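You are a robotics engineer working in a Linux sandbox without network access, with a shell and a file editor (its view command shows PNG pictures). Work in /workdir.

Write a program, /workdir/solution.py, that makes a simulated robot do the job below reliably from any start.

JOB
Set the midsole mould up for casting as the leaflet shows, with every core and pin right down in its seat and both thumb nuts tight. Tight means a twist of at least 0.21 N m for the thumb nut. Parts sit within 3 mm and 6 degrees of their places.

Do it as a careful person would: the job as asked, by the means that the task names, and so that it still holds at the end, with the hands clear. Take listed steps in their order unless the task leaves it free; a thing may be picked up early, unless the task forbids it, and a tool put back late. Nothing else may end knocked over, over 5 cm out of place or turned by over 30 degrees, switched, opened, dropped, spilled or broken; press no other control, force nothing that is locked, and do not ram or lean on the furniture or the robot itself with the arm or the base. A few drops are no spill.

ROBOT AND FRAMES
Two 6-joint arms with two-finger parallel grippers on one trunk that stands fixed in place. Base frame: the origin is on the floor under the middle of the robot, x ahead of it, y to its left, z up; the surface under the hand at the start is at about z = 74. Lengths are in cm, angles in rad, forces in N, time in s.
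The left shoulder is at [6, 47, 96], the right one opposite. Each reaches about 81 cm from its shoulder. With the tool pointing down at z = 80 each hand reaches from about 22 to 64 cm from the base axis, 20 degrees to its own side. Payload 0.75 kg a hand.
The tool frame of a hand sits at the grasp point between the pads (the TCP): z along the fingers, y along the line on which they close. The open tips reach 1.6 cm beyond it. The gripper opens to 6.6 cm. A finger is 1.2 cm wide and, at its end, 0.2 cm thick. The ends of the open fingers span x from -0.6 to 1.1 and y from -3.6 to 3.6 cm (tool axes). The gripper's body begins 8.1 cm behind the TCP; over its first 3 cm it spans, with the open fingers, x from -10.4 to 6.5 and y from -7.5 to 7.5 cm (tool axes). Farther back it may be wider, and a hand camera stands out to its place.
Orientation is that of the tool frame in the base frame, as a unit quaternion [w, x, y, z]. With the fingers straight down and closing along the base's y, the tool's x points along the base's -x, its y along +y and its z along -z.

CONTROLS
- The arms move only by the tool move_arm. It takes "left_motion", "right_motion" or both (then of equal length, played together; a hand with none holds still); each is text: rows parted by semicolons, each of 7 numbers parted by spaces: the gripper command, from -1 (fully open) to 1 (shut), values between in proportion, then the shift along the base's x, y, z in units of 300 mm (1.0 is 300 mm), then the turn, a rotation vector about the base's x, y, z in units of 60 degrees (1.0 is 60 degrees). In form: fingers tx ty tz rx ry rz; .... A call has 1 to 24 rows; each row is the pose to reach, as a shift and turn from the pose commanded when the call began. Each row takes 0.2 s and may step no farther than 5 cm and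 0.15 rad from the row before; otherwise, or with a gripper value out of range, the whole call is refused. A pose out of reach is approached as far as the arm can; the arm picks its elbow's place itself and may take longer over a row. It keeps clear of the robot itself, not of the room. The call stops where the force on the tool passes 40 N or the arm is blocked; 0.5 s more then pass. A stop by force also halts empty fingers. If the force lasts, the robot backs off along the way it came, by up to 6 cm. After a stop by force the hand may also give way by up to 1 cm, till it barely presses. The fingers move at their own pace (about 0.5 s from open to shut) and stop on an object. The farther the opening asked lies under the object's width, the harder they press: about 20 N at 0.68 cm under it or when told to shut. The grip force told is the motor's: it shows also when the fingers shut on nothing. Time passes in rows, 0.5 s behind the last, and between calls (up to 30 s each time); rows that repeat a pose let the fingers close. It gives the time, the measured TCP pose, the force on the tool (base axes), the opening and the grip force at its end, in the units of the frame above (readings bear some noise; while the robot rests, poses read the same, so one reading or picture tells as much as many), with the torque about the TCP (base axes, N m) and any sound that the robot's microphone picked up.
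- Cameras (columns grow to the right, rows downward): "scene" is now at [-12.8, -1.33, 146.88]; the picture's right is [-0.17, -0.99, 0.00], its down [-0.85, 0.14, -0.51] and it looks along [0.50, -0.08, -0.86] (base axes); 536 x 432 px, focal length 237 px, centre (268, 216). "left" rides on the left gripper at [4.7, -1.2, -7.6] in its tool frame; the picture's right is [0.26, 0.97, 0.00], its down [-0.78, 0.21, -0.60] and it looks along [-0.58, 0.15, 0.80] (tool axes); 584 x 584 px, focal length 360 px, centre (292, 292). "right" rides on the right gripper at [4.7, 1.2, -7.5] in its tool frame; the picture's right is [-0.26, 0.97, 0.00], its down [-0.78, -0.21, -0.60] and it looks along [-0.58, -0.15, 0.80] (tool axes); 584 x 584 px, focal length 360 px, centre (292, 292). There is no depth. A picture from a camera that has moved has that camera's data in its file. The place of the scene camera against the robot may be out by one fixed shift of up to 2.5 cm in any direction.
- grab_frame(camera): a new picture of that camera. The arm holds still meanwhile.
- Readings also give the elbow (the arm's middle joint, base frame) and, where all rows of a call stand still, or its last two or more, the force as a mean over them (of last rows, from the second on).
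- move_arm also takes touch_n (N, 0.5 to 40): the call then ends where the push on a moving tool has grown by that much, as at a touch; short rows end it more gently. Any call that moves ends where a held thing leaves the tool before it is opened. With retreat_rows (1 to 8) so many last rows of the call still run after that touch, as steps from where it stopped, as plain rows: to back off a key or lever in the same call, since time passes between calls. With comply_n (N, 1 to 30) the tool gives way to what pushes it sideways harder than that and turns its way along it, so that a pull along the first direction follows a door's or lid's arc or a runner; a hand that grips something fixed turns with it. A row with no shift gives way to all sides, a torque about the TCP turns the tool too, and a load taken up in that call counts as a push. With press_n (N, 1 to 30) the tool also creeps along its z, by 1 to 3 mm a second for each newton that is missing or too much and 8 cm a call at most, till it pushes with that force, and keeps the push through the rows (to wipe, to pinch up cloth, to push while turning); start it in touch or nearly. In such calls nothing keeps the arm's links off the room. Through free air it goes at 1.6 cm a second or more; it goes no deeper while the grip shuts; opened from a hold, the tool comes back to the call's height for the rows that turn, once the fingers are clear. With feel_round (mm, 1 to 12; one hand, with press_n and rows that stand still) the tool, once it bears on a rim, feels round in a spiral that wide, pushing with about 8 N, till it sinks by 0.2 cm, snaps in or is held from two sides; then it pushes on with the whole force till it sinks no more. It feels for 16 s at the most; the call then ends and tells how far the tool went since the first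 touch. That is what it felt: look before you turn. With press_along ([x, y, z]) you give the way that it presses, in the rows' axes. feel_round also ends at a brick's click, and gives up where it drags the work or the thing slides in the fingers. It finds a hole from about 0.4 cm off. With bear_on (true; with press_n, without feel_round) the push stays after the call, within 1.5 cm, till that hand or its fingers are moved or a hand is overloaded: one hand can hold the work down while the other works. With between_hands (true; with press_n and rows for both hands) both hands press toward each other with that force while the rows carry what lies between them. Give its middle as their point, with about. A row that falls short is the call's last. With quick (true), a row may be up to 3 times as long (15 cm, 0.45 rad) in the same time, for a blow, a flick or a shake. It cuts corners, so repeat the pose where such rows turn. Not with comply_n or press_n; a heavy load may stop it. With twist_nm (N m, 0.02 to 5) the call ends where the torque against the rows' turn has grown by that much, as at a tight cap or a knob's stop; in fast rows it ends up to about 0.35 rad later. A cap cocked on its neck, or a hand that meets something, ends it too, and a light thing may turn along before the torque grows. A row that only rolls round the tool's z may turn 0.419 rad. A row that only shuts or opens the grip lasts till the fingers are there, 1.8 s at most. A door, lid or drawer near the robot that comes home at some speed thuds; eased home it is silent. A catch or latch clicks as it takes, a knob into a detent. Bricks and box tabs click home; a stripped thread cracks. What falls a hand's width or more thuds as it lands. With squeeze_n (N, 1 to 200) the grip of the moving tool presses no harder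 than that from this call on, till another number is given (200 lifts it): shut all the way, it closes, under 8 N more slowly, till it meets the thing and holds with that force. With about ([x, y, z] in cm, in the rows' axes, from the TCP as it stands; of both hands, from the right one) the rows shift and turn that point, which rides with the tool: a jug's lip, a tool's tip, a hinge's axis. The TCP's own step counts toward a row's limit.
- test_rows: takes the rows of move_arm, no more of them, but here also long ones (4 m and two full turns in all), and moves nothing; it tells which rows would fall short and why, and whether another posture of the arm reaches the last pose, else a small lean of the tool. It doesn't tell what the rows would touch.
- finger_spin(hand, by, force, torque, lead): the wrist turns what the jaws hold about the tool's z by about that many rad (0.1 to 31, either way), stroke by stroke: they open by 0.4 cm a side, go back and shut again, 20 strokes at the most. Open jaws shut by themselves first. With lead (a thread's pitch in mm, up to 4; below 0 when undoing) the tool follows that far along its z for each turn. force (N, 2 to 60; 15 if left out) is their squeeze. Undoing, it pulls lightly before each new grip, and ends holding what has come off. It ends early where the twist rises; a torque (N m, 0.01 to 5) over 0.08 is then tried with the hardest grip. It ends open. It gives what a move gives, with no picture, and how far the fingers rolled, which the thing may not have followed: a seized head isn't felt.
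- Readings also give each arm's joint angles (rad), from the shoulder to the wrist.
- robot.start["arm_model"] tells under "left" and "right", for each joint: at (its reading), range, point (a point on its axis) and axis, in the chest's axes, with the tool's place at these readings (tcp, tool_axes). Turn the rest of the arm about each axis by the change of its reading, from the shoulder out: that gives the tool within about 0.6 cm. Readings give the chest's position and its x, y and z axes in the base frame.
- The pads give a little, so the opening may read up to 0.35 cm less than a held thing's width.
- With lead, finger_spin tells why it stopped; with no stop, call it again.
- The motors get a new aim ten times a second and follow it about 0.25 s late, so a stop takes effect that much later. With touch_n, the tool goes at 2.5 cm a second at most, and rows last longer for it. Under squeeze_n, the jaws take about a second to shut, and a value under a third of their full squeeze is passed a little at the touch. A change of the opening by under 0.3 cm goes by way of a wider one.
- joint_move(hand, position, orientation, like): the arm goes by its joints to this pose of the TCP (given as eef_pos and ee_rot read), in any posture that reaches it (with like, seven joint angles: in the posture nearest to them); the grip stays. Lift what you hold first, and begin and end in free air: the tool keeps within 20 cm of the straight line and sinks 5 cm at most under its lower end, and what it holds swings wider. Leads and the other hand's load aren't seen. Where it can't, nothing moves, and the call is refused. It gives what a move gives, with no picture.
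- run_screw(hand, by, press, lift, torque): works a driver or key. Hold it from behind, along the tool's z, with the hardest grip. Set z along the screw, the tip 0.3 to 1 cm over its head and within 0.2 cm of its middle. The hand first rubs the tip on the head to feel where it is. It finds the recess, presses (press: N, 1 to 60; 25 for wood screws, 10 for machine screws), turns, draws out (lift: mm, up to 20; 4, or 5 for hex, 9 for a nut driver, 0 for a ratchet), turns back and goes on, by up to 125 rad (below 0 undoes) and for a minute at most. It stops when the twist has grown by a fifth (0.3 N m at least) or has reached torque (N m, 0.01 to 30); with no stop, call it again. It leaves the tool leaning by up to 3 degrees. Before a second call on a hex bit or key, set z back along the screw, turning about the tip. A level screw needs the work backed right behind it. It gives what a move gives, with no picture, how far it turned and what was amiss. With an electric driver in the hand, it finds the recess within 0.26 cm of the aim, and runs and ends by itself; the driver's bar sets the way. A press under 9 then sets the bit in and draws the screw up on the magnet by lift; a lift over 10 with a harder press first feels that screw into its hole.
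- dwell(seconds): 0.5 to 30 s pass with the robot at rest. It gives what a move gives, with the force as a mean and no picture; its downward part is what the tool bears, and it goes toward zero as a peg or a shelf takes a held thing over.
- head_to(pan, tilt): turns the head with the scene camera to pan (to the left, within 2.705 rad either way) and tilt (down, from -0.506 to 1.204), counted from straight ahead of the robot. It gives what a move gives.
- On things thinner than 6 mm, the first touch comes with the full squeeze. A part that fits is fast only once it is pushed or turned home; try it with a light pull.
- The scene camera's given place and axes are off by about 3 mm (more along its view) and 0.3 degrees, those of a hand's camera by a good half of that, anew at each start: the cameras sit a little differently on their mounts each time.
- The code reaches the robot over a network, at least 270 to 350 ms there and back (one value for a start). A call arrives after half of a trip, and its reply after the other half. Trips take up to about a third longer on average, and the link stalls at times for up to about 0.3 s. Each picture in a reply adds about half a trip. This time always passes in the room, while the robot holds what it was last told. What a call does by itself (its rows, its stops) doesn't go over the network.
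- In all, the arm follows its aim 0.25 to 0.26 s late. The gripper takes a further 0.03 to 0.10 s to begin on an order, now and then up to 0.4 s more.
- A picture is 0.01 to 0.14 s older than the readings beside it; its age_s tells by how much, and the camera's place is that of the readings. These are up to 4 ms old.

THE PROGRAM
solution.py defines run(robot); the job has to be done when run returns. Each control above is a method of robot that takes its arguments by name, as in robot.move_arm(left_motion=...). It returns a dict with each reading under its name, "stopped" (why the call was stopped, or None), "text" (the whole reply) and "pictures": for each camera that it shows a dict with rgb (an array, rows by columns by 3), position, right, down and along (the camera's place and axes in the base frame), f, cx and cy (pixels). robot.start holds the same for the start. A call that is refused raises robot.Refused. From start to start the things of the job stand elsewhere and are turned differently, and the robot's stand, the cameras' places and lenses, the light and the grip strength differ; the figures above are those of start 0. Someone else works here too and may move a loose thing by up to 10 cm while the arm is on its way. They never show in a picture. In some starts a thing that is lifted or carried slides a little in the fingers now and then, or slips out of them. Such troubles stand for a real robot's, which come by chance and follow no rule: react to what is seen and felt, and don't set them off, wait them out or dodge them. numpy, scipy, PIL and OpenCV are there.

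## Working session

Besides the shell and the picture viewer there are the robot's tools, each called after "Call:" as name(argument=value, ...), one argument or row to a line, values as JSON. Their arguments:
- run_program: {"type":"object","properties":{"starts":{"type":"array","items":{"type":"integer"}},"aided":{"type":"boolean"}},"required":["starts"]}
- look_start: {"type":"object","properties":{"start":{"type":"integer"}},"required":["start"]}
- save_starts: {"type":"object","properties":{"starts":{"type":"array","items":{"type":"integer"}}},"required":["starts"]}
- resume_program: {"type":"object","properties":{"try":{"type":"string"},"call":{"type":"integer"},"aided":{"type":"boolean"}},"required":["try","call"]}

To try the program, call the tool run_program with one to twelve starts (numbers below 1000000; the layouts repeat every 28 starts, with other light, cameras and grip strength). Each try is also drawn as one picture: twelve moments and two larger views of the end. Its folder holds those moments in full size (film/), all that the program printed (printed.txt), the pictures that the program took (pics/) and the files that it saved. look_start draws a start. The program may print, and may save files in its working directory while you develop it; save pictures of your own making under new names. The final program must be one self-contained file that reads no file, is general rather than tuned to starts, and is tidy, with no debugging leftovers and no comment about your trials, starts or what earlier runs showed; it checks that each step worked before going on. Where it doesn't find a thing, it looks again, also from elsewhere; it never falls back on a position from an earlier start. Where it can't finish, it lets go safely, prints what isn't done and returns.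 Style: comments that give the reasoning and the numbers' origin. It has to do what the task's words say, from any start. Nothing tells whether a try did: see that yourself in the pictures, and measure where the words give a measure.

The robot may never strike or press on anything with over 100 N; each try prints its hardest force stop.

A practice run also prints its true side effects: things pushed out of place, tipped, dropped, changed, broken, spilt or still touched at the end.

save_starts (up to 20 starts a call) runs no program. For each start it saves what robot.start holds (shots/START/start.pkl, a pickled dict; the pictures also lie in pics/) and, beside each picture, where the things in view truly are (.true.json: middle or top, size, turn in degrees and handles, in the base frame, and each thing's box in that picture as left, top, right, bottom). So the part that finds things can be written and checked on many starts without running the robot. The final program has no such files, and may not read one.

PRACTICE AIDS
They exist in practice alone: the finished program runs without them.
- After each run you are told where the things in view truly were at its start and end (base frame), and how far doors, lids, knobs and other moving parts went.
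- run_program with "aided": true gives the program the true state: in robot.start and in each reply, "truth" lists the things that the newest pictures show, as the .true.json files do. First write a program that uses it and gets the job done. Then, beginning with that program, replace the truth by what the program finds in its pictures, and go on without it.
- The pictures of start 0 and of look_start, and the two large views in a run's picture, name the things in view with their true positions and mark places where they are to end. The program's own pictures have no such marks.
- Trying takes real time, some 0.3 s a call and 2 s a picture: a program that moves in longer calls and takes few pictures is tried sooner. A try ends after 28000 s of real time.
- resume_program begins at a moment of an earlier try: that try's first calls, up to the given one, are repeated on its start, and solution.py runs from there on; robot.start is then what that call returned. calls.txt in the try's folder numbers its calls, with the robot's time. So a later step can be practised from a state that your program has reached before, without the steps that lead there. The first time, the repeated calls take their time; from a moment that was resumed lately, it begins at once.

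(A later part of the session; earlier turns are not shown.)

Call:
run_program(
  starts=[517,512,515,33,309,502,521,523],
  aided=true,
)

```text
start 517: the program ran to its end; ended at 106 s after 44 calls; force stops 0; side effects: none; picture: runs/038_start517/film.png
truly, at the start (base frame, cm): core pin middle [46.8, -28.4, 76.0], turned -90.0 degrees; core pin middle [46.8, -32.2, 76.0], turned -90.0 degrees; core pin middle [51.2, -32.2, 76.0], turned -90.0 degrees; core pin middle [46.8, -36.0, 76.0], turned -90.0 degrees; core pin middle [51.2, -36.0, 76.0], turned -90.0 degrees; sprue bush middle [39.3, -23.3, 75.1], turned 38.0 degrees; guide pin middle [51.2, -39.8, 77.0], turned -90.0 degrees; guide pin middle [46.8, -43.6, 77.0], turned -90.0 degrees; guide pin middle [51.2, -43.6, 77.0], turned -90.0 degrees; heel core middle [30.5, -26.7, 75.1], turned 28.0 degrees; ball core middle [41.8, -29.5, 75.1], turned 178.0 degrees; arch core middle [35.5, -35.2, 74.6], turned -91.0 degrees; cover plate middle [33.0, -0.2, 75.6], turned -86.0 degrees; thumb nut middle [53.6, 13.1, 74.7], turned -90.0 degrees; thumb nut middle [54.4, 19.9, 74.7], turned 165.0 degrees; leaflet middle [71.6, -8.4, 87.3], turned -90.0 degrees
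truly, at the end (base frame, cm): core pin middle [51.2, -28.4, 76.0], turned -90.0 degrees; core pin middle [46.8, -32.2, 76.0], turned -90.0 degrees; core pin middle [51.2, -32.2, 76.0], turned -90.0 degrees; core pin middle [46.8, -36.0, 76.0], turned -90.0 degrees; core pin middle [51.2, -36.0, 76.0], turned -90.0 degrees; sprue bush middle [39.3, -23.3, 75.1], turned 38.0 degrees; guide pin middle [51.2, -39.8, 77.0], turned -90.0 degrees; guide pin middle [46.8, -43.6, 77.0], turned -90.0 degrees; guide pin middle [51.2, -43.6, 77.0], turned -90.0 degrees; heel core middle [30.5, -26.7, 75.1], turned 28.0 degrees; ball core middle [41.8, -29.5, 75.1], turned 178.0 degrees; cover plate middle [33.0, -0.2, 75.6], turned -86.0 degrees; thumb nut middle [53.6, 13.1, 74.7], turned -90.0 degrees; thumb nut middle [54.4, 19.9, 74.7], turned 165.0 degrees; right outsole middle [52.5, 66.5, 75.5], turned -93.0 degrees
calls 44 cpu 17 setbacks 0

start 512: the program ran to its end; ended at 243 s after 97 calls; force stops 0; side effects: none; picture: runs/038_start512/film.png
truly, at the start (base frame, cm): core pin middle [54.2, -27.4, 75.9], turned 57.0 degrees; core pin middle [56.8, -36.0, 76.0], turned -90.0 degrees; core pin middle [61.2, -36.0, 76.0], turned -90.0 degrees; sprue bush middle [40.2, -42.4, 75.1], turned -17.0 degrees; guide pin middle [61.2, -39.8, 77.0], turned -90.0 degrees; guide pin middle [56.8, -43.6, 77.0], turned -90.0 degrees; guide pin middle [61.2, -43.6, 77.0], turned -90.0 degrees; heel core middle [42.3, -27.6, 75.1], turned -60.0 degrees; ball core middle [48.4, -28.5, 75.1], turned -85.0 degrees; arch core middle [45.5, -39.0, 74.6], turned 169.0 degrees; cover plate middle [43.4, -2.7, 75.6], turned -93.0 degrees; thumb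 nut middle [55.4, 12.9, 74.7], turned -132.0 degrees; thumb nut middle [55.3, 19.6, 74.7], turned -42.0 degrees
truly, at the end (base frame, cm): core pin middle [61.2, -28.4, 76.0], turned -90.0 degrees; core pin middle [56.8, -32.2, 76.0], turned -90.0 degrees; core pin middle [61.2, -32.2, 76.0], turned -90.0 degrees; core pin middle [56.8, -36.0, 76.0], turned -90.0 degrees; core pin middle [61.2, -36.0, 76.0], turned -90.0 degrees; sprue bush middle [40.2, -42.4, 75.1], turned -17.0 degrees; guide pin middle [61.2, -39.8, 77.0], turned -90.0 degrees; guide pin middle [56.8, -43.6, 77.0], turned -90.0 degrees; guide pin middle [61.2, -43.6, 77.0], turned -90.0 degrees; heel core middle [42.3, -27.6, 75.1], turned -60.0 degrees; ball core middle [48.4, -28.5, 75.1], turned -85.0 degrees; cover plate middle [43.4, -2.7, 75.6], turned -93.0 degrees; thumb nut middle [55.4, 12.9, 74.7], turned -132.0 degrees; thumb nut middle [55.3, 19.6, 74.7], turned -42.0 degrees
the arch core isn't where it was
the arch core isn't down in its seat
calls 97 cpu 44 setbacks 2

start 515: the program ran to its end; ended at 593 s after 203 calls; force stops 0; side effects: none; picture: runs/038_start515/film.png
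truly, at the start (base frame, cm): core pin middle [56.8, -28.4, 76.0], turned -90.0 degrees; core pin middle [61.2, -28.4, 76.0], turned -90.0 degrees; core pin middle [56.8, -32.2, 76.0], turned -90.0 degrees; core pin middle [61.2, -32.2, 76.0], turned -90.0 degrees; core pin middle [56.8, -36.0, 76.0], turned -90.0 degrees; core pin middle [61.2, -36.0, 76.0], turned -90.0 degrees; sprue bush middle [46.8, -44.4, 75.1], turned -150.0 degrees; guide pin middle [61.2, -39.8, 77.0], turned -90.0 degrees; guide pin middle [56.8, -43.6, 77.0], turned -90.0 degrees; guide pin middle [61.2, -43.6, 77.0], turned -90.0 degrees; heel core middle [46.0, -21.1, 75.1], turned 154.0 degrees; ball core middle [47.6, -34.6, 75.1], turned -114.0 degrees; arch core middle [41.3, -35.3, 74.6], turned -63.0 degrees; cover plate middle [44.5, -2.8, 75.6], turned -92.0 degrees; thumb nut middle [51.0, 25.1, 74.7], turned 158.0 degrees; thumb nut middle [55.4, 17.2, 74.7], turned 77.0 degrees
truly, at the end (base frame, cm): core pin middle [56.8, -28.4, 76.0], turned -90.0 degrees; core pin middle [61.2, -28.4, 76.0], turned -90.0 degrees; core pin middle [56.8, -32.2, 76.0], turned -90.0 degrees; core pin middle [61.2, -32.2, 76.0], turned -90.0 degrees; core pin middle [56.8, -36.0, 76.0], turned -90.0 degrees; core pin middle [61.2, -36.0, 76.0], turned -90.0 degrees; sprue bush middle [46.8, -44.4, 75.1], turned -150.0 degrees; guide pin middle [61.2, -39.8, 77.0], turned -90.0 degrees; guide pin middle [56.8, -43.6, 77.0], turned -90.0 degrees; guide pin middle [61.2, -43.6, 77.0], turned -90.0 degrees; heel core middle [46.0, -21.1, 75.1], turned 154.0 degrees; ball core middle [47.6, -34.6, 75.1], turned -114.0 degrees; cover plate middle [44.5, -2.8, 75.6], turned -92.0 degrees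; thumb nut middle [51.0, 25.1, 74.7], turned 158.0 degrees; thumb nut middle [55.4, 17.2, 74.7], turned 77.0 degrees
the arch core isn't where it was
the arch core isn't down in its seat
the arch core isn't where it was
the arch core can't be gripped where it lies
the arch core can't be gripped where it lies
the arch core can't be gripped where it lies
the arch core can't be gripped where it lies
the arch core can't be gripped where it lies
the arch core can't be gripped where it lies
calls 203 cpu 187 setbacks 3

start 33: the program ran to its end; ended at 186 s after 75 calls; force stops 0; side effects: none; picture: runs/038_start33/film.png
truly, at the start (base frame, cm): core pin middle [51.8, -28.4, 76.0], turned -90.0 degrees; core pin middle [56.2, -28.4, 76.0], turned -90.0 degrees; core pin middle [51.8, -32.2, 76.0], turned -90.0 degrees; core pin middle [56.2, -32.2, 76.0], turned -90.0 degrees; core pin middle [51.8, -36.0, 76.0], turned -90.0 degrees; core pin middle [56.2, -36.0, 76.0], turned -90.0 degrees; sprue bush middle [61.9, -17.7, 75.1], turned -70.0 degrees; guide pin middle [56.2, -39.8, 77.0], turned -90.0 degrees; guide pin middle [56.2, -43.6, 77.0], turned -90.0 degrees; heel core middle [44.4, -31.9, 75.1], turned -162.0 degrees; ball core middle [41.4, -23.3, 75.1], turned 4.0 degrees; arch core middle [45.6, -27.6, 74.6], turned -1.0 degrees; cover plate middle [38.3, -0.7, 75.6], turned -91.0 degrees; thumb nut middle [58.0, 11.5, 74.7], turned 27.0 degrees; thumb nut middle [57.0, 20.4, 74.7], turned 16.0 degrees
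truly, at the end (base frame, cm): core pin middle [51.8, -28.4, 76.0], turned -90.0 degrees; core pin middle [56.2, -28.4, 76.0], turned -90.0 degrees; core pin middle [51.8, -32.2, 76.0], turned -90.0 degrees; core pin middle [56.2, -32.2, 76.0], turned -90.0 degrees; core pin middle [51.8, -36.0, 76.0], turned -90.0 degrees; core pin middle [56.2, -36.0, 76.0], turned -90.0 degrees; guide pin middle [56.2, -39.8, 77.0], turned -90.0 degrees; guide pin middle [51.8, -43.6, 77.0], turned -90.0 degrees; guide pin middle [56.2, -43.6, 77.0], turned -90.0 degrees; heel core middle [44.4, -31.9, 75.1], turned -162.0 degrees; ball core middle [41.4, -23.3, 75.1], turned 4.0 degrees; cover plate middle [38.3, -0.7, 75.6], turned -91.0 degrees; thumb nut middle [58.0, 11.5, 74.7], turned 27.0 degrees; thumb nut middle [57.0, 20.4, 74.7], turned 16.0 degrees
the arch core isn't down in its seat
calls 75 cpu 33 setbacks 1

start 309: the program ran to its end; ended at 178 s after 74 calls; force stops 0; side effects: none; picture: runs/038_start309/film.png
truly, at the start (base frame, cm): core pin middle [46.8, -28.4, 76.0], turned -90.0 degrees; core pin middle [51.2, -28.4, 76.0], turned -90.0 degrees; core pin middle [46.8, -32.2, 76.0], turned -90.0 degrees; core pin middle [51.2, -32.2, 76.0], turned -90.0 degrees; core pin middle [46.8, -36.0, 76.0], turned -90.0 degrees; core pin middle [51.2, -36.0, 76.0], turned -90.0 degrees; sprue bush middle [30.2, -37.0, 75.1], turned 133.0 degrees; guide pin middle [51.2, -39.8, 77.0], turned -90.0 degrees; guide pin middle [46.8, -43.6, 77.0], turned -90.0 degrees; guide pin middle [51.2, -43.6, 77.0], turned -90.0 degrees; heel core middle [30.6, -18.5, 75.1], turned 8.0 degrees; ball core middle [39.2, -26.3, 75.1], turned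 -87.0 degrees; arch core middle [35.6, -35.2, 74.6], turned -161.0 degrees; cover plate middle [33.2, 5.2, 75.6], turned -88.0 degrees; thumb nut middle [37.5, 27.8, 74.7], turned -121.0 degrees; thumb nut middle [50.8, 23.2, 74.7], turned -115.0 degrees
truly, at the end (base frame, cm): core pin middle [51.2, -28.4, 76.0], turned -90.0 degrees; core pin middle [46.8, -32.2, 76.0], turned -90.0 degrees; core pin middle [51.2, -32.2, 76.0], turned -90.0 degrees; core pin middle [46.8, -36.0, 76.0], turned -90.0 degrees; core pin middle [51.2, -36.0, 76.0], turned -90.0 degrees; sprue bush middle [30.2, -37.0, 75.1], turned 133.0 degrees; guide pin middle [51.2, -39.8, 77.0], turned -90.0 degrees; guide pin middle [46.8, -43.6, 77.0], turned -90.0 degrees; guide pin middle [51.2, -43.6, 77.0], turned -90.0 degrees; heel core middle [30.6, -18.5, 75.1], turned 8.0 degrees; ball core middle [39.2, -26.3, 75.1], turned -87.0 degrees; arch core middle [48.3, -5.6, 77.0], turned -89.0 degrees; cover plate middle [33.2, 5.2, 75.6], turned -88.0 degrees; thumb nut middle [37.5, 27.8, 74.7], turned -121.0 degrees; thumb nut middle [50.8, 23.2, 74.7], turned -115.0 degrees; right outsole middle [52.5, 66.5, 75.5], turned -93.0 degrees
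the arch core isn't down in its seat
calls 74 cpu 40 setbacks 1

start 502: the program ran to its end; ended at 173 s after 69 calls; force stops 0; side effects: none; picture: runs/038_start502/film.png
truly, at the start (base frame, cm): core pin middle [51.8, -33.4, 76.0], turned -90.0 degrees; core pin middle [56.2, -33.4, 76.0], turned -90.0 degrees; core pin middle [51.8, -37.2, 76.0], turned -90.0 degrees; core pin middle [56.2, -37.2, 76.0], turned -90.0 degrees; core pin middle [51.8, -41.0, 76.0], turned -90.0 degrees; core pin middle [56.2, -41.0, 76.0], turned -90.0 degrees; sprue bush middle [31.3, -40.9, 75.1], turned 51.0 degrees; guide pin middle [56.2, -44.8, 77.0], turned -90.0 degrees; guide pin middle [51.8, -48.6, 77.0], turned -90.0 degrees; guide pin middle [56.2, -48.6, 77.0], turned -90.0 degrees; heel core middle [39.4, -29.8, 75.1], turned 3.0 degrees; ball core middle [42.8, -21.6, 75.1], turned 71.0 degrees; arch core middle [37.0, -42.6, 74.6], turned -63.0 degrees; cover plate middle [39.4, -4.2, 75.6], turned -93.0 degrees; thumb nut middle [53.1, 16.4, 74.7], turned -160.0 degrees; thumb nut middle [56.8, 24.3, 74.7], turned 74.0 degrees
truly, at the end (base frame, cm): core pin middle [51.8, -33.4, 76.0], turned -90.0 degrees; core pin middle [56.2, -33.4, 76.0], turned -90.0 degrees; core pin middle [51.8, -37.2, 76.0], turned -90.0 degrees; core pin middle [56.2, -37.2, 76.0], turned -90.0 degrees; core pin middle [51.8, -41.0, 76.0], turned -90.0 degrees; core pin middle [56.2, -41.0, 76.0], turned -90.0 degrees; sprue bush middle [31.3, -40.9, 75.1], turned 51.0 degrees; guide pin middle [56.2, -44.8, 77.0], turned -90.0 degrees; guide pin middle [51.8, -48.6, 77.0], turned -90.0 degrees; guide pin middle [56.2, -48.6, 77.0],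 turned -90.0 degrees; heel core middle [39.4, -29.8, 75.1], turned 3.0 degrees; ball core middle [42.8, -21.6, 75.1], turned 71.0 degrees; cover plate middle [39.4, -4.2, 75.6], turned -93.0 degrees; thumb nut middle [53.1, 16.4, 74.7], turned -160.0 degrees; thumb nut middle [56.8, 24.3, 74.7], turned 74.0 degrees; right outsole middle [57.5, 61.5, 75.5], turned -93.0 degrees
the arch core isn't down in its seat
calls 69 cpu 37 setbacks 1

start 521: the program ran to its end; ended at 217 s after 90 calls; force stops 0; side effects: none; picture: runs/038_start521/film.png
truly, at the start (base frame, cm): core pin middle [51.2, -32.2, 76.0], turned -90.0 degrees; core pin middle [46.8, -36.0, 76.0], turned -90.0 degrees; core pin middle [51.2, -36.0, 76.0], turned -90.0 degrees; sprue bush middle [58.1, -46.4, 75.1], turned 20.0 degrees; guide pin middle [51.2, -39.8, 77.0], turned -90.0 degrees; guide pin middle [46.8, -43.6, 77.0], turned -90.0 degrees; guide pin middle [51.2, -43.6, 77.0], turned -90.0 degrees; heel core middle [38.7, -22.7, 75.1], turned -6.0 degrees; ball core middle [38.5, -34.3, 75.1], turned -107.0 degrees; arch core middle [31.1, -38.2, 74.6], turned 167.0 degrees; cover plate middle [34.3, 5.5, 75.6], turned -90.0 degrees; thumb nut middle [49.0, 16.9, 74.7], turned -55.0 degrees; thumb nut middle [66.1, 17.5, 74.7], turned 81.0 degrees; leaflet middle [67.5, -11.3, 87.3], turned -94.0 degrees
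truly, at the end (base frame, cm): core pin middle [46.8, -32.2, 76.0], turned -90.0 degrees; core pin middle [51.2, -32.2, 76.0], turned -90.0 degrees; core pin middle [46.8, -36.0, 76.0], turned -90.0 degrees; core pin middle [51.2, -36.0, 76.0], turned -90.0 degrees; sprue bush middle [58.1, -46.4, 75.1], turned 20.0 degrees; guide pin middle [51.2, -39.8, 77.0], turned -90.0 degrees; guide pin middle [46.8, -43.6, 77.0], turned -90.0 degrees; guide pin middle [51.2, -43.6, 77.0], turned -90.0 degrees; heel core middle [38.7, -22.7, 75.1], turned -6.0 degrees; ball core middle [38.5, -34.3, 75.1], turned -107.0 degrees; arch core middle [48.2, -5.7, 77.0], turned 90.0 degrees; cover plate middle [34.3, 5.5, 75.6], turned -90.0 degrees; thumb nut middle [49.0, 16.9, 74.7], turned -55.0 degrees; thumb nut middle [66.1, 17.5, 74.7], turned 81.0 degrees; right outsole middle [52.5, 66.5, 75.5], turned -93.0 degrees
the arch core isn't down in its seat
calls 90 cpu 40 setbacks 1

start 523: the program ran to its end; ended at 333 s after 137 calls; force stops 0; side effects: none; picture: runs/038_start523/film.png
truly, at the start (base frame, cm): core pin middle [56.8, -28.4, 76.0], turned -90.0 degrees; core pin middle [61.2, -28.4, 76.0], turned -90.0 degrees; core pin middle [56.8, -32.2, 76.0], turned -90.0 degrees; core pin middle [61.2, -32.2, 76.0], turned -90.0 degrees; core pin middle [56.8, -36.0, 76.0], turned -90.0 degrees; core pin middle [61.2, -36.0, 76.0], turned -90.0 degrees; sprue bush middle [49.1, -35.1, 75.1], turned 12.0 degrees; guide pin middle [61.2, -39.8, 77.0], turned -90.0 degrees; guide pin middle [56.8, -43.6, 77.0], turned -90.0 degrees; guide pin middle [61.2, -43.6, 77.0], turned -90.0 degrees; heel core middle [47.8, -29.5, 75.1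], turned -105.0 degrees; ball core middle [39.0, -15.0, 75.1], turned -149.0 degrees; arch core middle [42.2, -33.4, 74.6], turned -82.0 degrees; cover plate middle [43.7, 3.8, 75.6], turned -93.0 degrees; thumb nut middle [54.2, 13.8, 74.7], turned -13.0 degrees; thumb nut middle [66.0, 25.8, 74.7], turned -76.0 degrees
truly, at the end (base frame, cm): core pin middle [56.8, -28.4, 76.0], turned -90.0 degrees; core pin middle [61.2, -28.4, 76.0], turned -90.0 degrees; core pin middle [56.8, -32.2, 76.0], turned -90.0 degrees; core pin middle [61.2, -32.2, 76.0], turned -90.0 degrees; core pin middle [56.8, -36.0, 76.0], turned -90.0 degrees; core pin middle [61.2, -36.0, 76.0], turned -90.0 degrees; sprue bush middle [49.1, -35.1, 75.1], turned 12.0 degrees; guide pin middle [61.2, -39.8, 77.0], turned -90.0 degrees; guide pin middle [56.8, -43.6, 77.0], turned -90.0 degrees; guide pin middle [61.2, -43.6, 77.0], turned -90.0 degrees; heel core middle [44.6, -35.1, 75.1], turned -110.0 degrees; ball core middle [39.0, -15.0, 75.1], turned -149.0 degrees; cover plate middle [43.7, 3.8, 75.6], turned -93.0 degrees; thumb nut middle [54.2, 13.8, 74.7], turned -13.0 degrees; thumb nut middle [66.0, 25.8, 74.7], turned -76.0 degrees
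the arch core isn't down in its seat
the arch core lies on its side
calls 137 cpu 43 setbacks 2
```

```bash
cd /workdir; for d in runs/038_*; do echo == $d; grep -E "COCK|flat|SETBACK|height|sink|TAKE| lay" $d/trace.txt | cut -c1-170; done
```

```text
== runs/038_start309
   4     0 layout True (array([50.1, -7.9, 77.8]), np.float64(-89.7)) (array([ 50.9, -37.8,  76.4]), np.float64(-90.6)) (array([ 62.4, -12.1,  74. ]), np.float64(-78.8))
  12     0 TAKE arch core right cost 1.8 tilt0.09 az0.33 st0.5 | tilt0.09 az1.58 st0.4 tip [0.  0.  0.9] 
  21     0 COCK [ 0.002 -0.3    0.   ]
  30     0    height arch core -4.1 0.85/54 yaw -178.2 TRUE [48.3, -5.8, 77.4] y-88 t16
  36     0    flat False TRUE [48.3, -5.8, 77.4] y-88 t16 [('0.37', '-0.108', '0.02'), ('0.54', '0.163', '0.07'), ('0.27', '0.103', '0.21')]
  36     0 SETBACK in confirm : the arch core isn't down in its seat
  46     0 TAKE arch core right cost 1.3 tilt0.15 az1.62 st0.1 | tilt0.44 az1.58 st0.2 tip [0.1 0.  0.9] 
  65   159   sink arch core True 3
  68     0    height arch core None 0.68/41 yaw 179.8 TRUE [48.3, -5.6, 77.0] y-89 t0
  70     0    height arch core -0.8 0.90/57 yaw -179.1 TRUE [48.3, -5.6, 77.0] y-89 t0
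  72     0    flat True TRUE [48.3, -5.6, 77.0] y-89 t0 [('0.85', '0.000', '-0.20')]
== runs/038_start33
   4     0 layout True (array([54.2, -8.4, 77.8]), np.float64(-90.1)) (array([ 54.8, -37.9,  76.4]), np.float64(-89.8)) (array([ 69.2, -14.8,  74. ]), np.float64(-95.6))
  12     0 TAKE arch core right cost 2.5 tilt0.52 az3.12 st0.6 | tilt0.52 az1.57 st0.4 tip [0.1 0.  0.9] 
  19     0 COCK [-0.001 -0.3    0.   ]
  34     0    height arch core None 0.27/13 yaw 178.8 TRUE [53.4, -5.9, 77.4] y-90 t16
  36     0    height arch core None 0.29/17 yaw 178.8 TRUE [53.4, -5.9, 77.4] y-90 t16
  38     0    height arch core None 0.21/13 yaw 178.8 TRUE [53.4, -5.9, 77.4] y-90 t16
  40     0    height arch core None 0.33/23 yaw 178.8 TRUE [53.4, -5.9, 77.4] y-90 t16
  40     0 SETBACK in confirm : the arch core isn't down in its seat
  48     0 TAKE arch core right cost 2.7 tilt0.37 az1.53 st0.7 | tilt0.70 az1.57 st0.3 tip [0.2 0.  0.9] 
  68   168   sink arch core True 5
  71     0    height arch core -0.2 0.89/37 yaw 180.0 TRUE [53.3, -5.6, 77.0] y-90 t0
  73     0    flat True TRUE [53.3, -5.6, 77.0] y-90 t0 [('0.91', '0.005', '-0.08')]
== runs/038_start502
   4     0 layout True (array([ 55.9, -11.3,  77.8]), np.float64(-90.3)) (array([ 56.6, -40.9,  76.4]), np.float64(-90.7)) (array([67.8, -8.1, 74. ]), np.float64(-96.3))
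  14     0 TAKE arch core right cost 1.4 tilt0.26 az-1.12 st0.4 | tilt0.26 az1.57 st0.2 tip [0.1 0.  0.9] 
  20     0 COCK [-0.001 -0.2    0.   ]
  35     0    height arch core None 0.60/27 yaw -179.9 TRUE [53.3, -10.7, 77.3] y93 t15
  37     0    height arch core None 0.38/23 yaw -179.9 TRUE [53.3, -10.7, 77.3] y93 t15
  39     0    height arch core None 0.43/27 yaw -179.9 TRUE [53.3, -10.7, 77.3] y93 t15
  41     0    height arch core None 0.33/23 yaw -179.9 TRUE [53.3, -10.7, 77.3] y93 t15
  41     0 SETBACK in confirm : the arch core isn't down in its seat
  49     0 TAKE arch core right cost 1.6 tilt0.20 az1.63 st0.3 | tilt0.44 az1.57 st0.2 tip [0.1 0.  0.9] 
  62   155   sink arch core True 2
  65     0    height arch core -0.6 0.92/39 yaw -179.1 TRUE [53.3, -10.6, 77.0] y91 t0
  67     0    flat True TRUE [53.3, -10.6, 77.0] y91 t0 [('0.85', '0.005', '-0.12')]
== runs/038_start512
   4     0 layout True (array([59. , -8.4, 77.8]), np.float64(-90.0)) (array([ 59.8, -37.8,  76.4]), np.float64(-89.6)) (array([72.3,  0.5, 74. ]), np.float64(-96.0))
  12     0 TAKE arch core right cost 3.6 tilt0.70 az-1.76 st0.6 | tilt0.70 az0.00 st0.4 tip [0.  0.2 0.9] 
  14     0 SETBACK in take : the arch core isn't where it was
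  16    51 TAKE arch core right cost 24.8 tilt0.70 az1.36 st0.6 | tilt0.70 az0.00 st0.3 tip [0.  0.  1.1] 
  25     0 COCK [-0.   0.3  0. ]
  39     0    height arch core None 0.31/19 yaw 0.1 TRUE [58.2, -5.5, 77.3] y90 t15
  41     0    height arch core None 0.50/31 yaw 0.1 TRUE [58.2, -5.5, 77.3] y90 t15
  43     0    height arch core None 0.35/21 yaw 0.1 TRUE [58.2, -5.5, 77.3] y90 t15
  45     0    height arch core None 0.31/21 yaw 0.1 TRUE [58.2, -5.5, 77.3] y90 t15
  45     0 SETBACK in confirm : the arch core isn't down in its seat
  55     0 TAKE arch core right cost 3.0 tilt0.69 az1.53 st1.0 | tilt0.44 az0.00 st0.5 tip [0.1 0.  0.9] RELAY [ 45. -23.]
  62     0  lay
  70   185 TAKE arch core right cost 23.6 tilt0.70 az-1.57 st0.5 | tilt0.70 az0.00 st0.4 tip [0.  0.2 0.9] 
  91   228   sink arch core True 4
  94     0    height arch core -0.0 0.78/43 yaw 0.4 TRUE [58.3, -5.6, 77.0] y90 t0
  96     0    flat True TRUE [58.3, -5.6, 77.0] y90 t0 [('0.76', '-0.004', '0.02')]
== runs/038_start515
   4     0 layout True (array([59.2, -7.5, 77.8]), np.float64(-89.6)) (array([ 60. , -37. ,  76.4]), np.float64(-89.8)) (array([73.7, -7.6, 74. ]), np.float64(-91.3))
  14     0 TAKE arch core right cost 0.6 tilt0.17 az-1.12 st0.3 | tilt0.17 az0.53 st0.1 tip [0.1 0.  0.6] RELAY [ 39. -23.]
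  16     0 SETBACK in take : the arch core isn't where it was
  30     0 TAKE arch core right cost 0.6 tilt0.17 az-1.05 st0.3 | tilt0.17 az0.53 st0.1 tip [0.1 0.  0.6] RELAY [ 39. -23.]
  37     0  lay
  43   116 TAKE arch core right cost 23.8 tilt0.70 az-1.04 st0.6 | tilt0.70 az0.01 st0.5 tip [0.  0.2 0.9] 
  52     0 COCK [0.3   0.002 0.   ]
  64     0    height arch core None 0.46/26 yaw -0.6 TRUE [58.3, -5.6, 77.3] y90 t37
  66     0    height arch core None 0.37/22 yaw -0.6 TRUE [58.3, -5.6, 77.3] y90 t37
  68     0    height arch core None 0.49/30 yaw -0.6 TRUE [58.3, -5.6, 77.3] y90 t37
  70     0    height arch core None 0.45/29 yaw -0.6 TRUE [58.3, -5.6, 77.3] y90 t37
  70     0 SETBACK in confirm : the arch core isn't down in its seat
  78     0 TAKE arch core right cost 26.0 tilt0.97 az0.10 st0.8 | tilt0.61 az0.01 st1.1 tip [0.  0.  1.1] 
  80     0 SETBACK in take : the arch core isn't where it was
 138     0 TAKE arch core right cost 2.7 tilt0.73 az0.01 st0.4 | tilt0.17 az1.58 st0.1 tip [0.  0.  0.9] RELAY [ 39. -20.]
 149     0  lay
 157   483 TAKE arch core right cost 23.8 tilt0.70 az-1.56 st0.6 | tilt0.70 az0.01 st0.5 tip [0.  0.2 0.9] 
 177   536   sink arch core False 5
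 189   566   sink arch core False 5
 196   578   sink arch core True 2
 199     0    height arch core -0.4 0.90/49 yaw 0.1 TRUE [58.2, -5.7, 77.0] y-90 t0
 201     0    flat True TRUE [58.2, -5.7, 77.0] y-90 t0 [('0.98', '-0.014', '-0.09')]
== runs/038_start517
   4     0 layout True (array([49.4, -8.4, 77.8]), np.float64(-90.1)) (array([ 50.2, -37.9,  76.4]), np.float64(-90.6)) (array([63.1, -9.6, 74. ]), np.float64(-90.2))
  12     0 TAKE arch core right cost 1.3 tilt0.26 az1.56 st0.4 | tilt0.26 az1.57 st0.1 tip [0.1 0.  0.9] 
  19     0 COCK [ 0.3 -0.   0. ]
  35     0    height arch core None 0.29/18 yaw -179.1 TRUE [48.3, -5.6, 77.3] y-91 t45
  37     0    height arch core None 0.32/19 yaw -179.1 TRUE [48.3, -5.6, 77.3] y-91 t45
  39     0    height arch core 0.5 0.63/40 yaw 179.3 TRUE [48.3, -5.6, 77.3] y-91 t45
  43     0    flat True TRUE [48.3, -5.6, 77.3] y-91 t45 [('0.57', '0.046', '-0.03'), ('0.64', '-0.033', '-0.27')]
== runs/038_start521
   4     0 layout True (array([49. , -8.5, 77.8]), np.float64(-90.1)) (array([ 49.8, -38. ,  76.4]), np.float64(-90.4)) (array([ 58.9, -12.1,  74. ]), np.float64(-93.9))
  14     0 TAKE arch core right cost 1.6 tilt0.26 az2.91 st0.6 | tilt0.26 az1.57 st0.1 tip [0.1 0.  0.9] 
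  25     0 COCK [-0.  -0.2  0. ]
  42     0    height arch core None 0.44/29 yaw 179.3 TRUE [48.4, -5.7, 77.3] y90 t15
  44     0    height arch core None 0.44/27 yaw 179.3 TRUE [48.4, -5.7, 77.3] y90 t15
  46     0    height arch core None 0.37/23 yaw 179.3 TRUE [48.4, -5.7, 77.3] y90 t15
  48     0    height arch core None 0.41/27 yaw 179.3 TRUE [48.4, -5.7, 77.3] y90 t15
  48     0 SETBACK in confirm : the arch core isn't down in its seat
  60     0 TAKE arch core right cost 1.4 tilt0.15 az1.56 st0.2 | tilt0.44 az1.57 st0.2 tip [0.1 0.  0.9] 
  83   198   sink arch core True 2
  86     0    height arch core -0.9 0.92/39 yaw -179.6 TRUE [48.2, -5.7, 77.0] y90 t0
  88     0    flat True TRUE [48.2, -5.7, 77.0] y90 t0 [('0.87', '0.002', '-0.11')]
== runs/038_start523
   4     0 layout True (array([61.5, -8. , 77.8]), np.float64(-90.7)) (array([ 62. , -38.4,  76.4]), np.float64(-90.1)) (array([ 68.6, -13.5,  74. ]), np.float64(-86.5))
  14     0 TAKE arch core right cost 6.1 tilt0.70 az0.12 st2.6 | tilt0.70 az-0.01 st0.3 tip [0.  0.2 0.9] 
  23     0 COCK [-0.35   0.004  0.   ]
  35     0    height arch core None 0.48/26 yaw -0.2 TRUE [58.3, -5.5, 77.3] y-89 t38
  37     0    height arch core None 0.37/23 yaw -0.2 TRUE [58.3, -5.5, 77.3] y-89 t38
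  39     0    height arch core -0.3 0.62/37 yaw -0.0 TRUE [58.3, -5.5, 77.3] y-89 t38
  45     0    flat False TRUE [58.3, -5.5, 77.3] y-89 t38 [('0.59', '0.009', '-0.03'), ('0.60', '0.002', '-0.02'), ('0.45', '0.014', '-0.05')]
  45     0 SETBACK in confirm : the arch core isn't down in its seat
  53     0 TAKE arch core right cost 2.7 tilt0.66 az0.02 st0.2 | tilt-0.09 az-0.01 st0.0 tip [-0.  -0.   0.9] RELAY [ 42. -23.]
  60     0  lay
  65   163 TAKE arch core right cost 7.5 tilt0.79 az-1.58 st0.6 | tilt0.79 az1.56 st2.7 tip [0.  0.  1.1] 
  72   178 SETBACK in take : the arch core lies on its side
  74   182 TAKE arch core right cost 8.9 tilt-0.70 az3.11 st0.8 | tilt0.87 az1.56 st1.1 tip [0.  0.  1.1] RELAY [ 42. -23.]
  81     0  lay
  87   219 TAKE arch core right cost 7.6 tilt0.79 az3.13 st0.6 | tilt0.79 az1.56 st2.7 tip [0.  0.  1.1] 
 108   271   sink arch core False 5
 121   301   sink arch core False 5
 129   313   sink arch core True 2
 132     0    height arch core -0.4 0.91/36 yaw -179.3 TRUE [58.2, -5.7, 77.2] y90 t180
 135     0    flat True TRUE [58.2, -5.7, 77.2] y90 t180 [('0.93', '-0.004', '-0.09')]
```

```bash
cd /workdir; ls; ls src dev old | head -120; wc -l src/*
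```

```text
dev
old
pics
runs
shots
solution.py
src
start0
view
dev:
a10.py
a3.py
a4.py
a5.py
a6.py
a7.py
a8.py
a9.py
ar1.py
ar2.py
archonly.py
b1.py
b2.py
b3.py
b4.py
b5.py
b6.py
b7.py
b8.py
ba.py
ba1.py
ba2.py
ba3.py
base0.py
build.py
c1.py
c2.py
calls.py
cock.py
col.py
ctx.sh
dbg.py
e1.py
e2.py
e3.py
e4.py
e5.py
e6.py
e7.py
e8.py
e9.py
ed.py
endchk.py
er1.py
er2.py
er3.py
err.pkl
f1.py
f2.py
g1.py
g2.py
g3.py
g4.py
g5.py
g6.py
g7.py
h1.py
j1.py
j2.py
j3.py
j4.py
j5.py
k1.py
kin.py
lastpics.py
lib.py
m1.py
m2.py
m3.py
m5.py
m6.py
models.py
mont.py
mould.json
mv.py
o1.py
o2.py
o3.py
o4.py
o5.py
o6.py
p1.py
p2.py
p3.py
p4.py
plate.json
q1.py
q2.py
q3.py
q4.py
r1.py
r2.py
range.py
rec.py
rec2.py
rp.py
s1.py
s2.py
seatpics.py
spy.py
st.py
t1.py
t2.py
t3.py
t4.py
t4b.py
t5.py
t6.py
t7.py
trk.py
unused.py
v1.py
v2.py
v3.py
x0.py
x1.py
x2.py
x3.py
x4.py
   116 src/00_head.py
   137 src/10_solids.py
   109 src/20_shapes.py
   125 src/25_parts.py
   317 src/30_vision.py
   343 src/40_arm.py
   346 src/50_bench.py
   333 src/60_plan.py
   324 src/70_hands.py
   372 src/80_job.py
  2522 total
```

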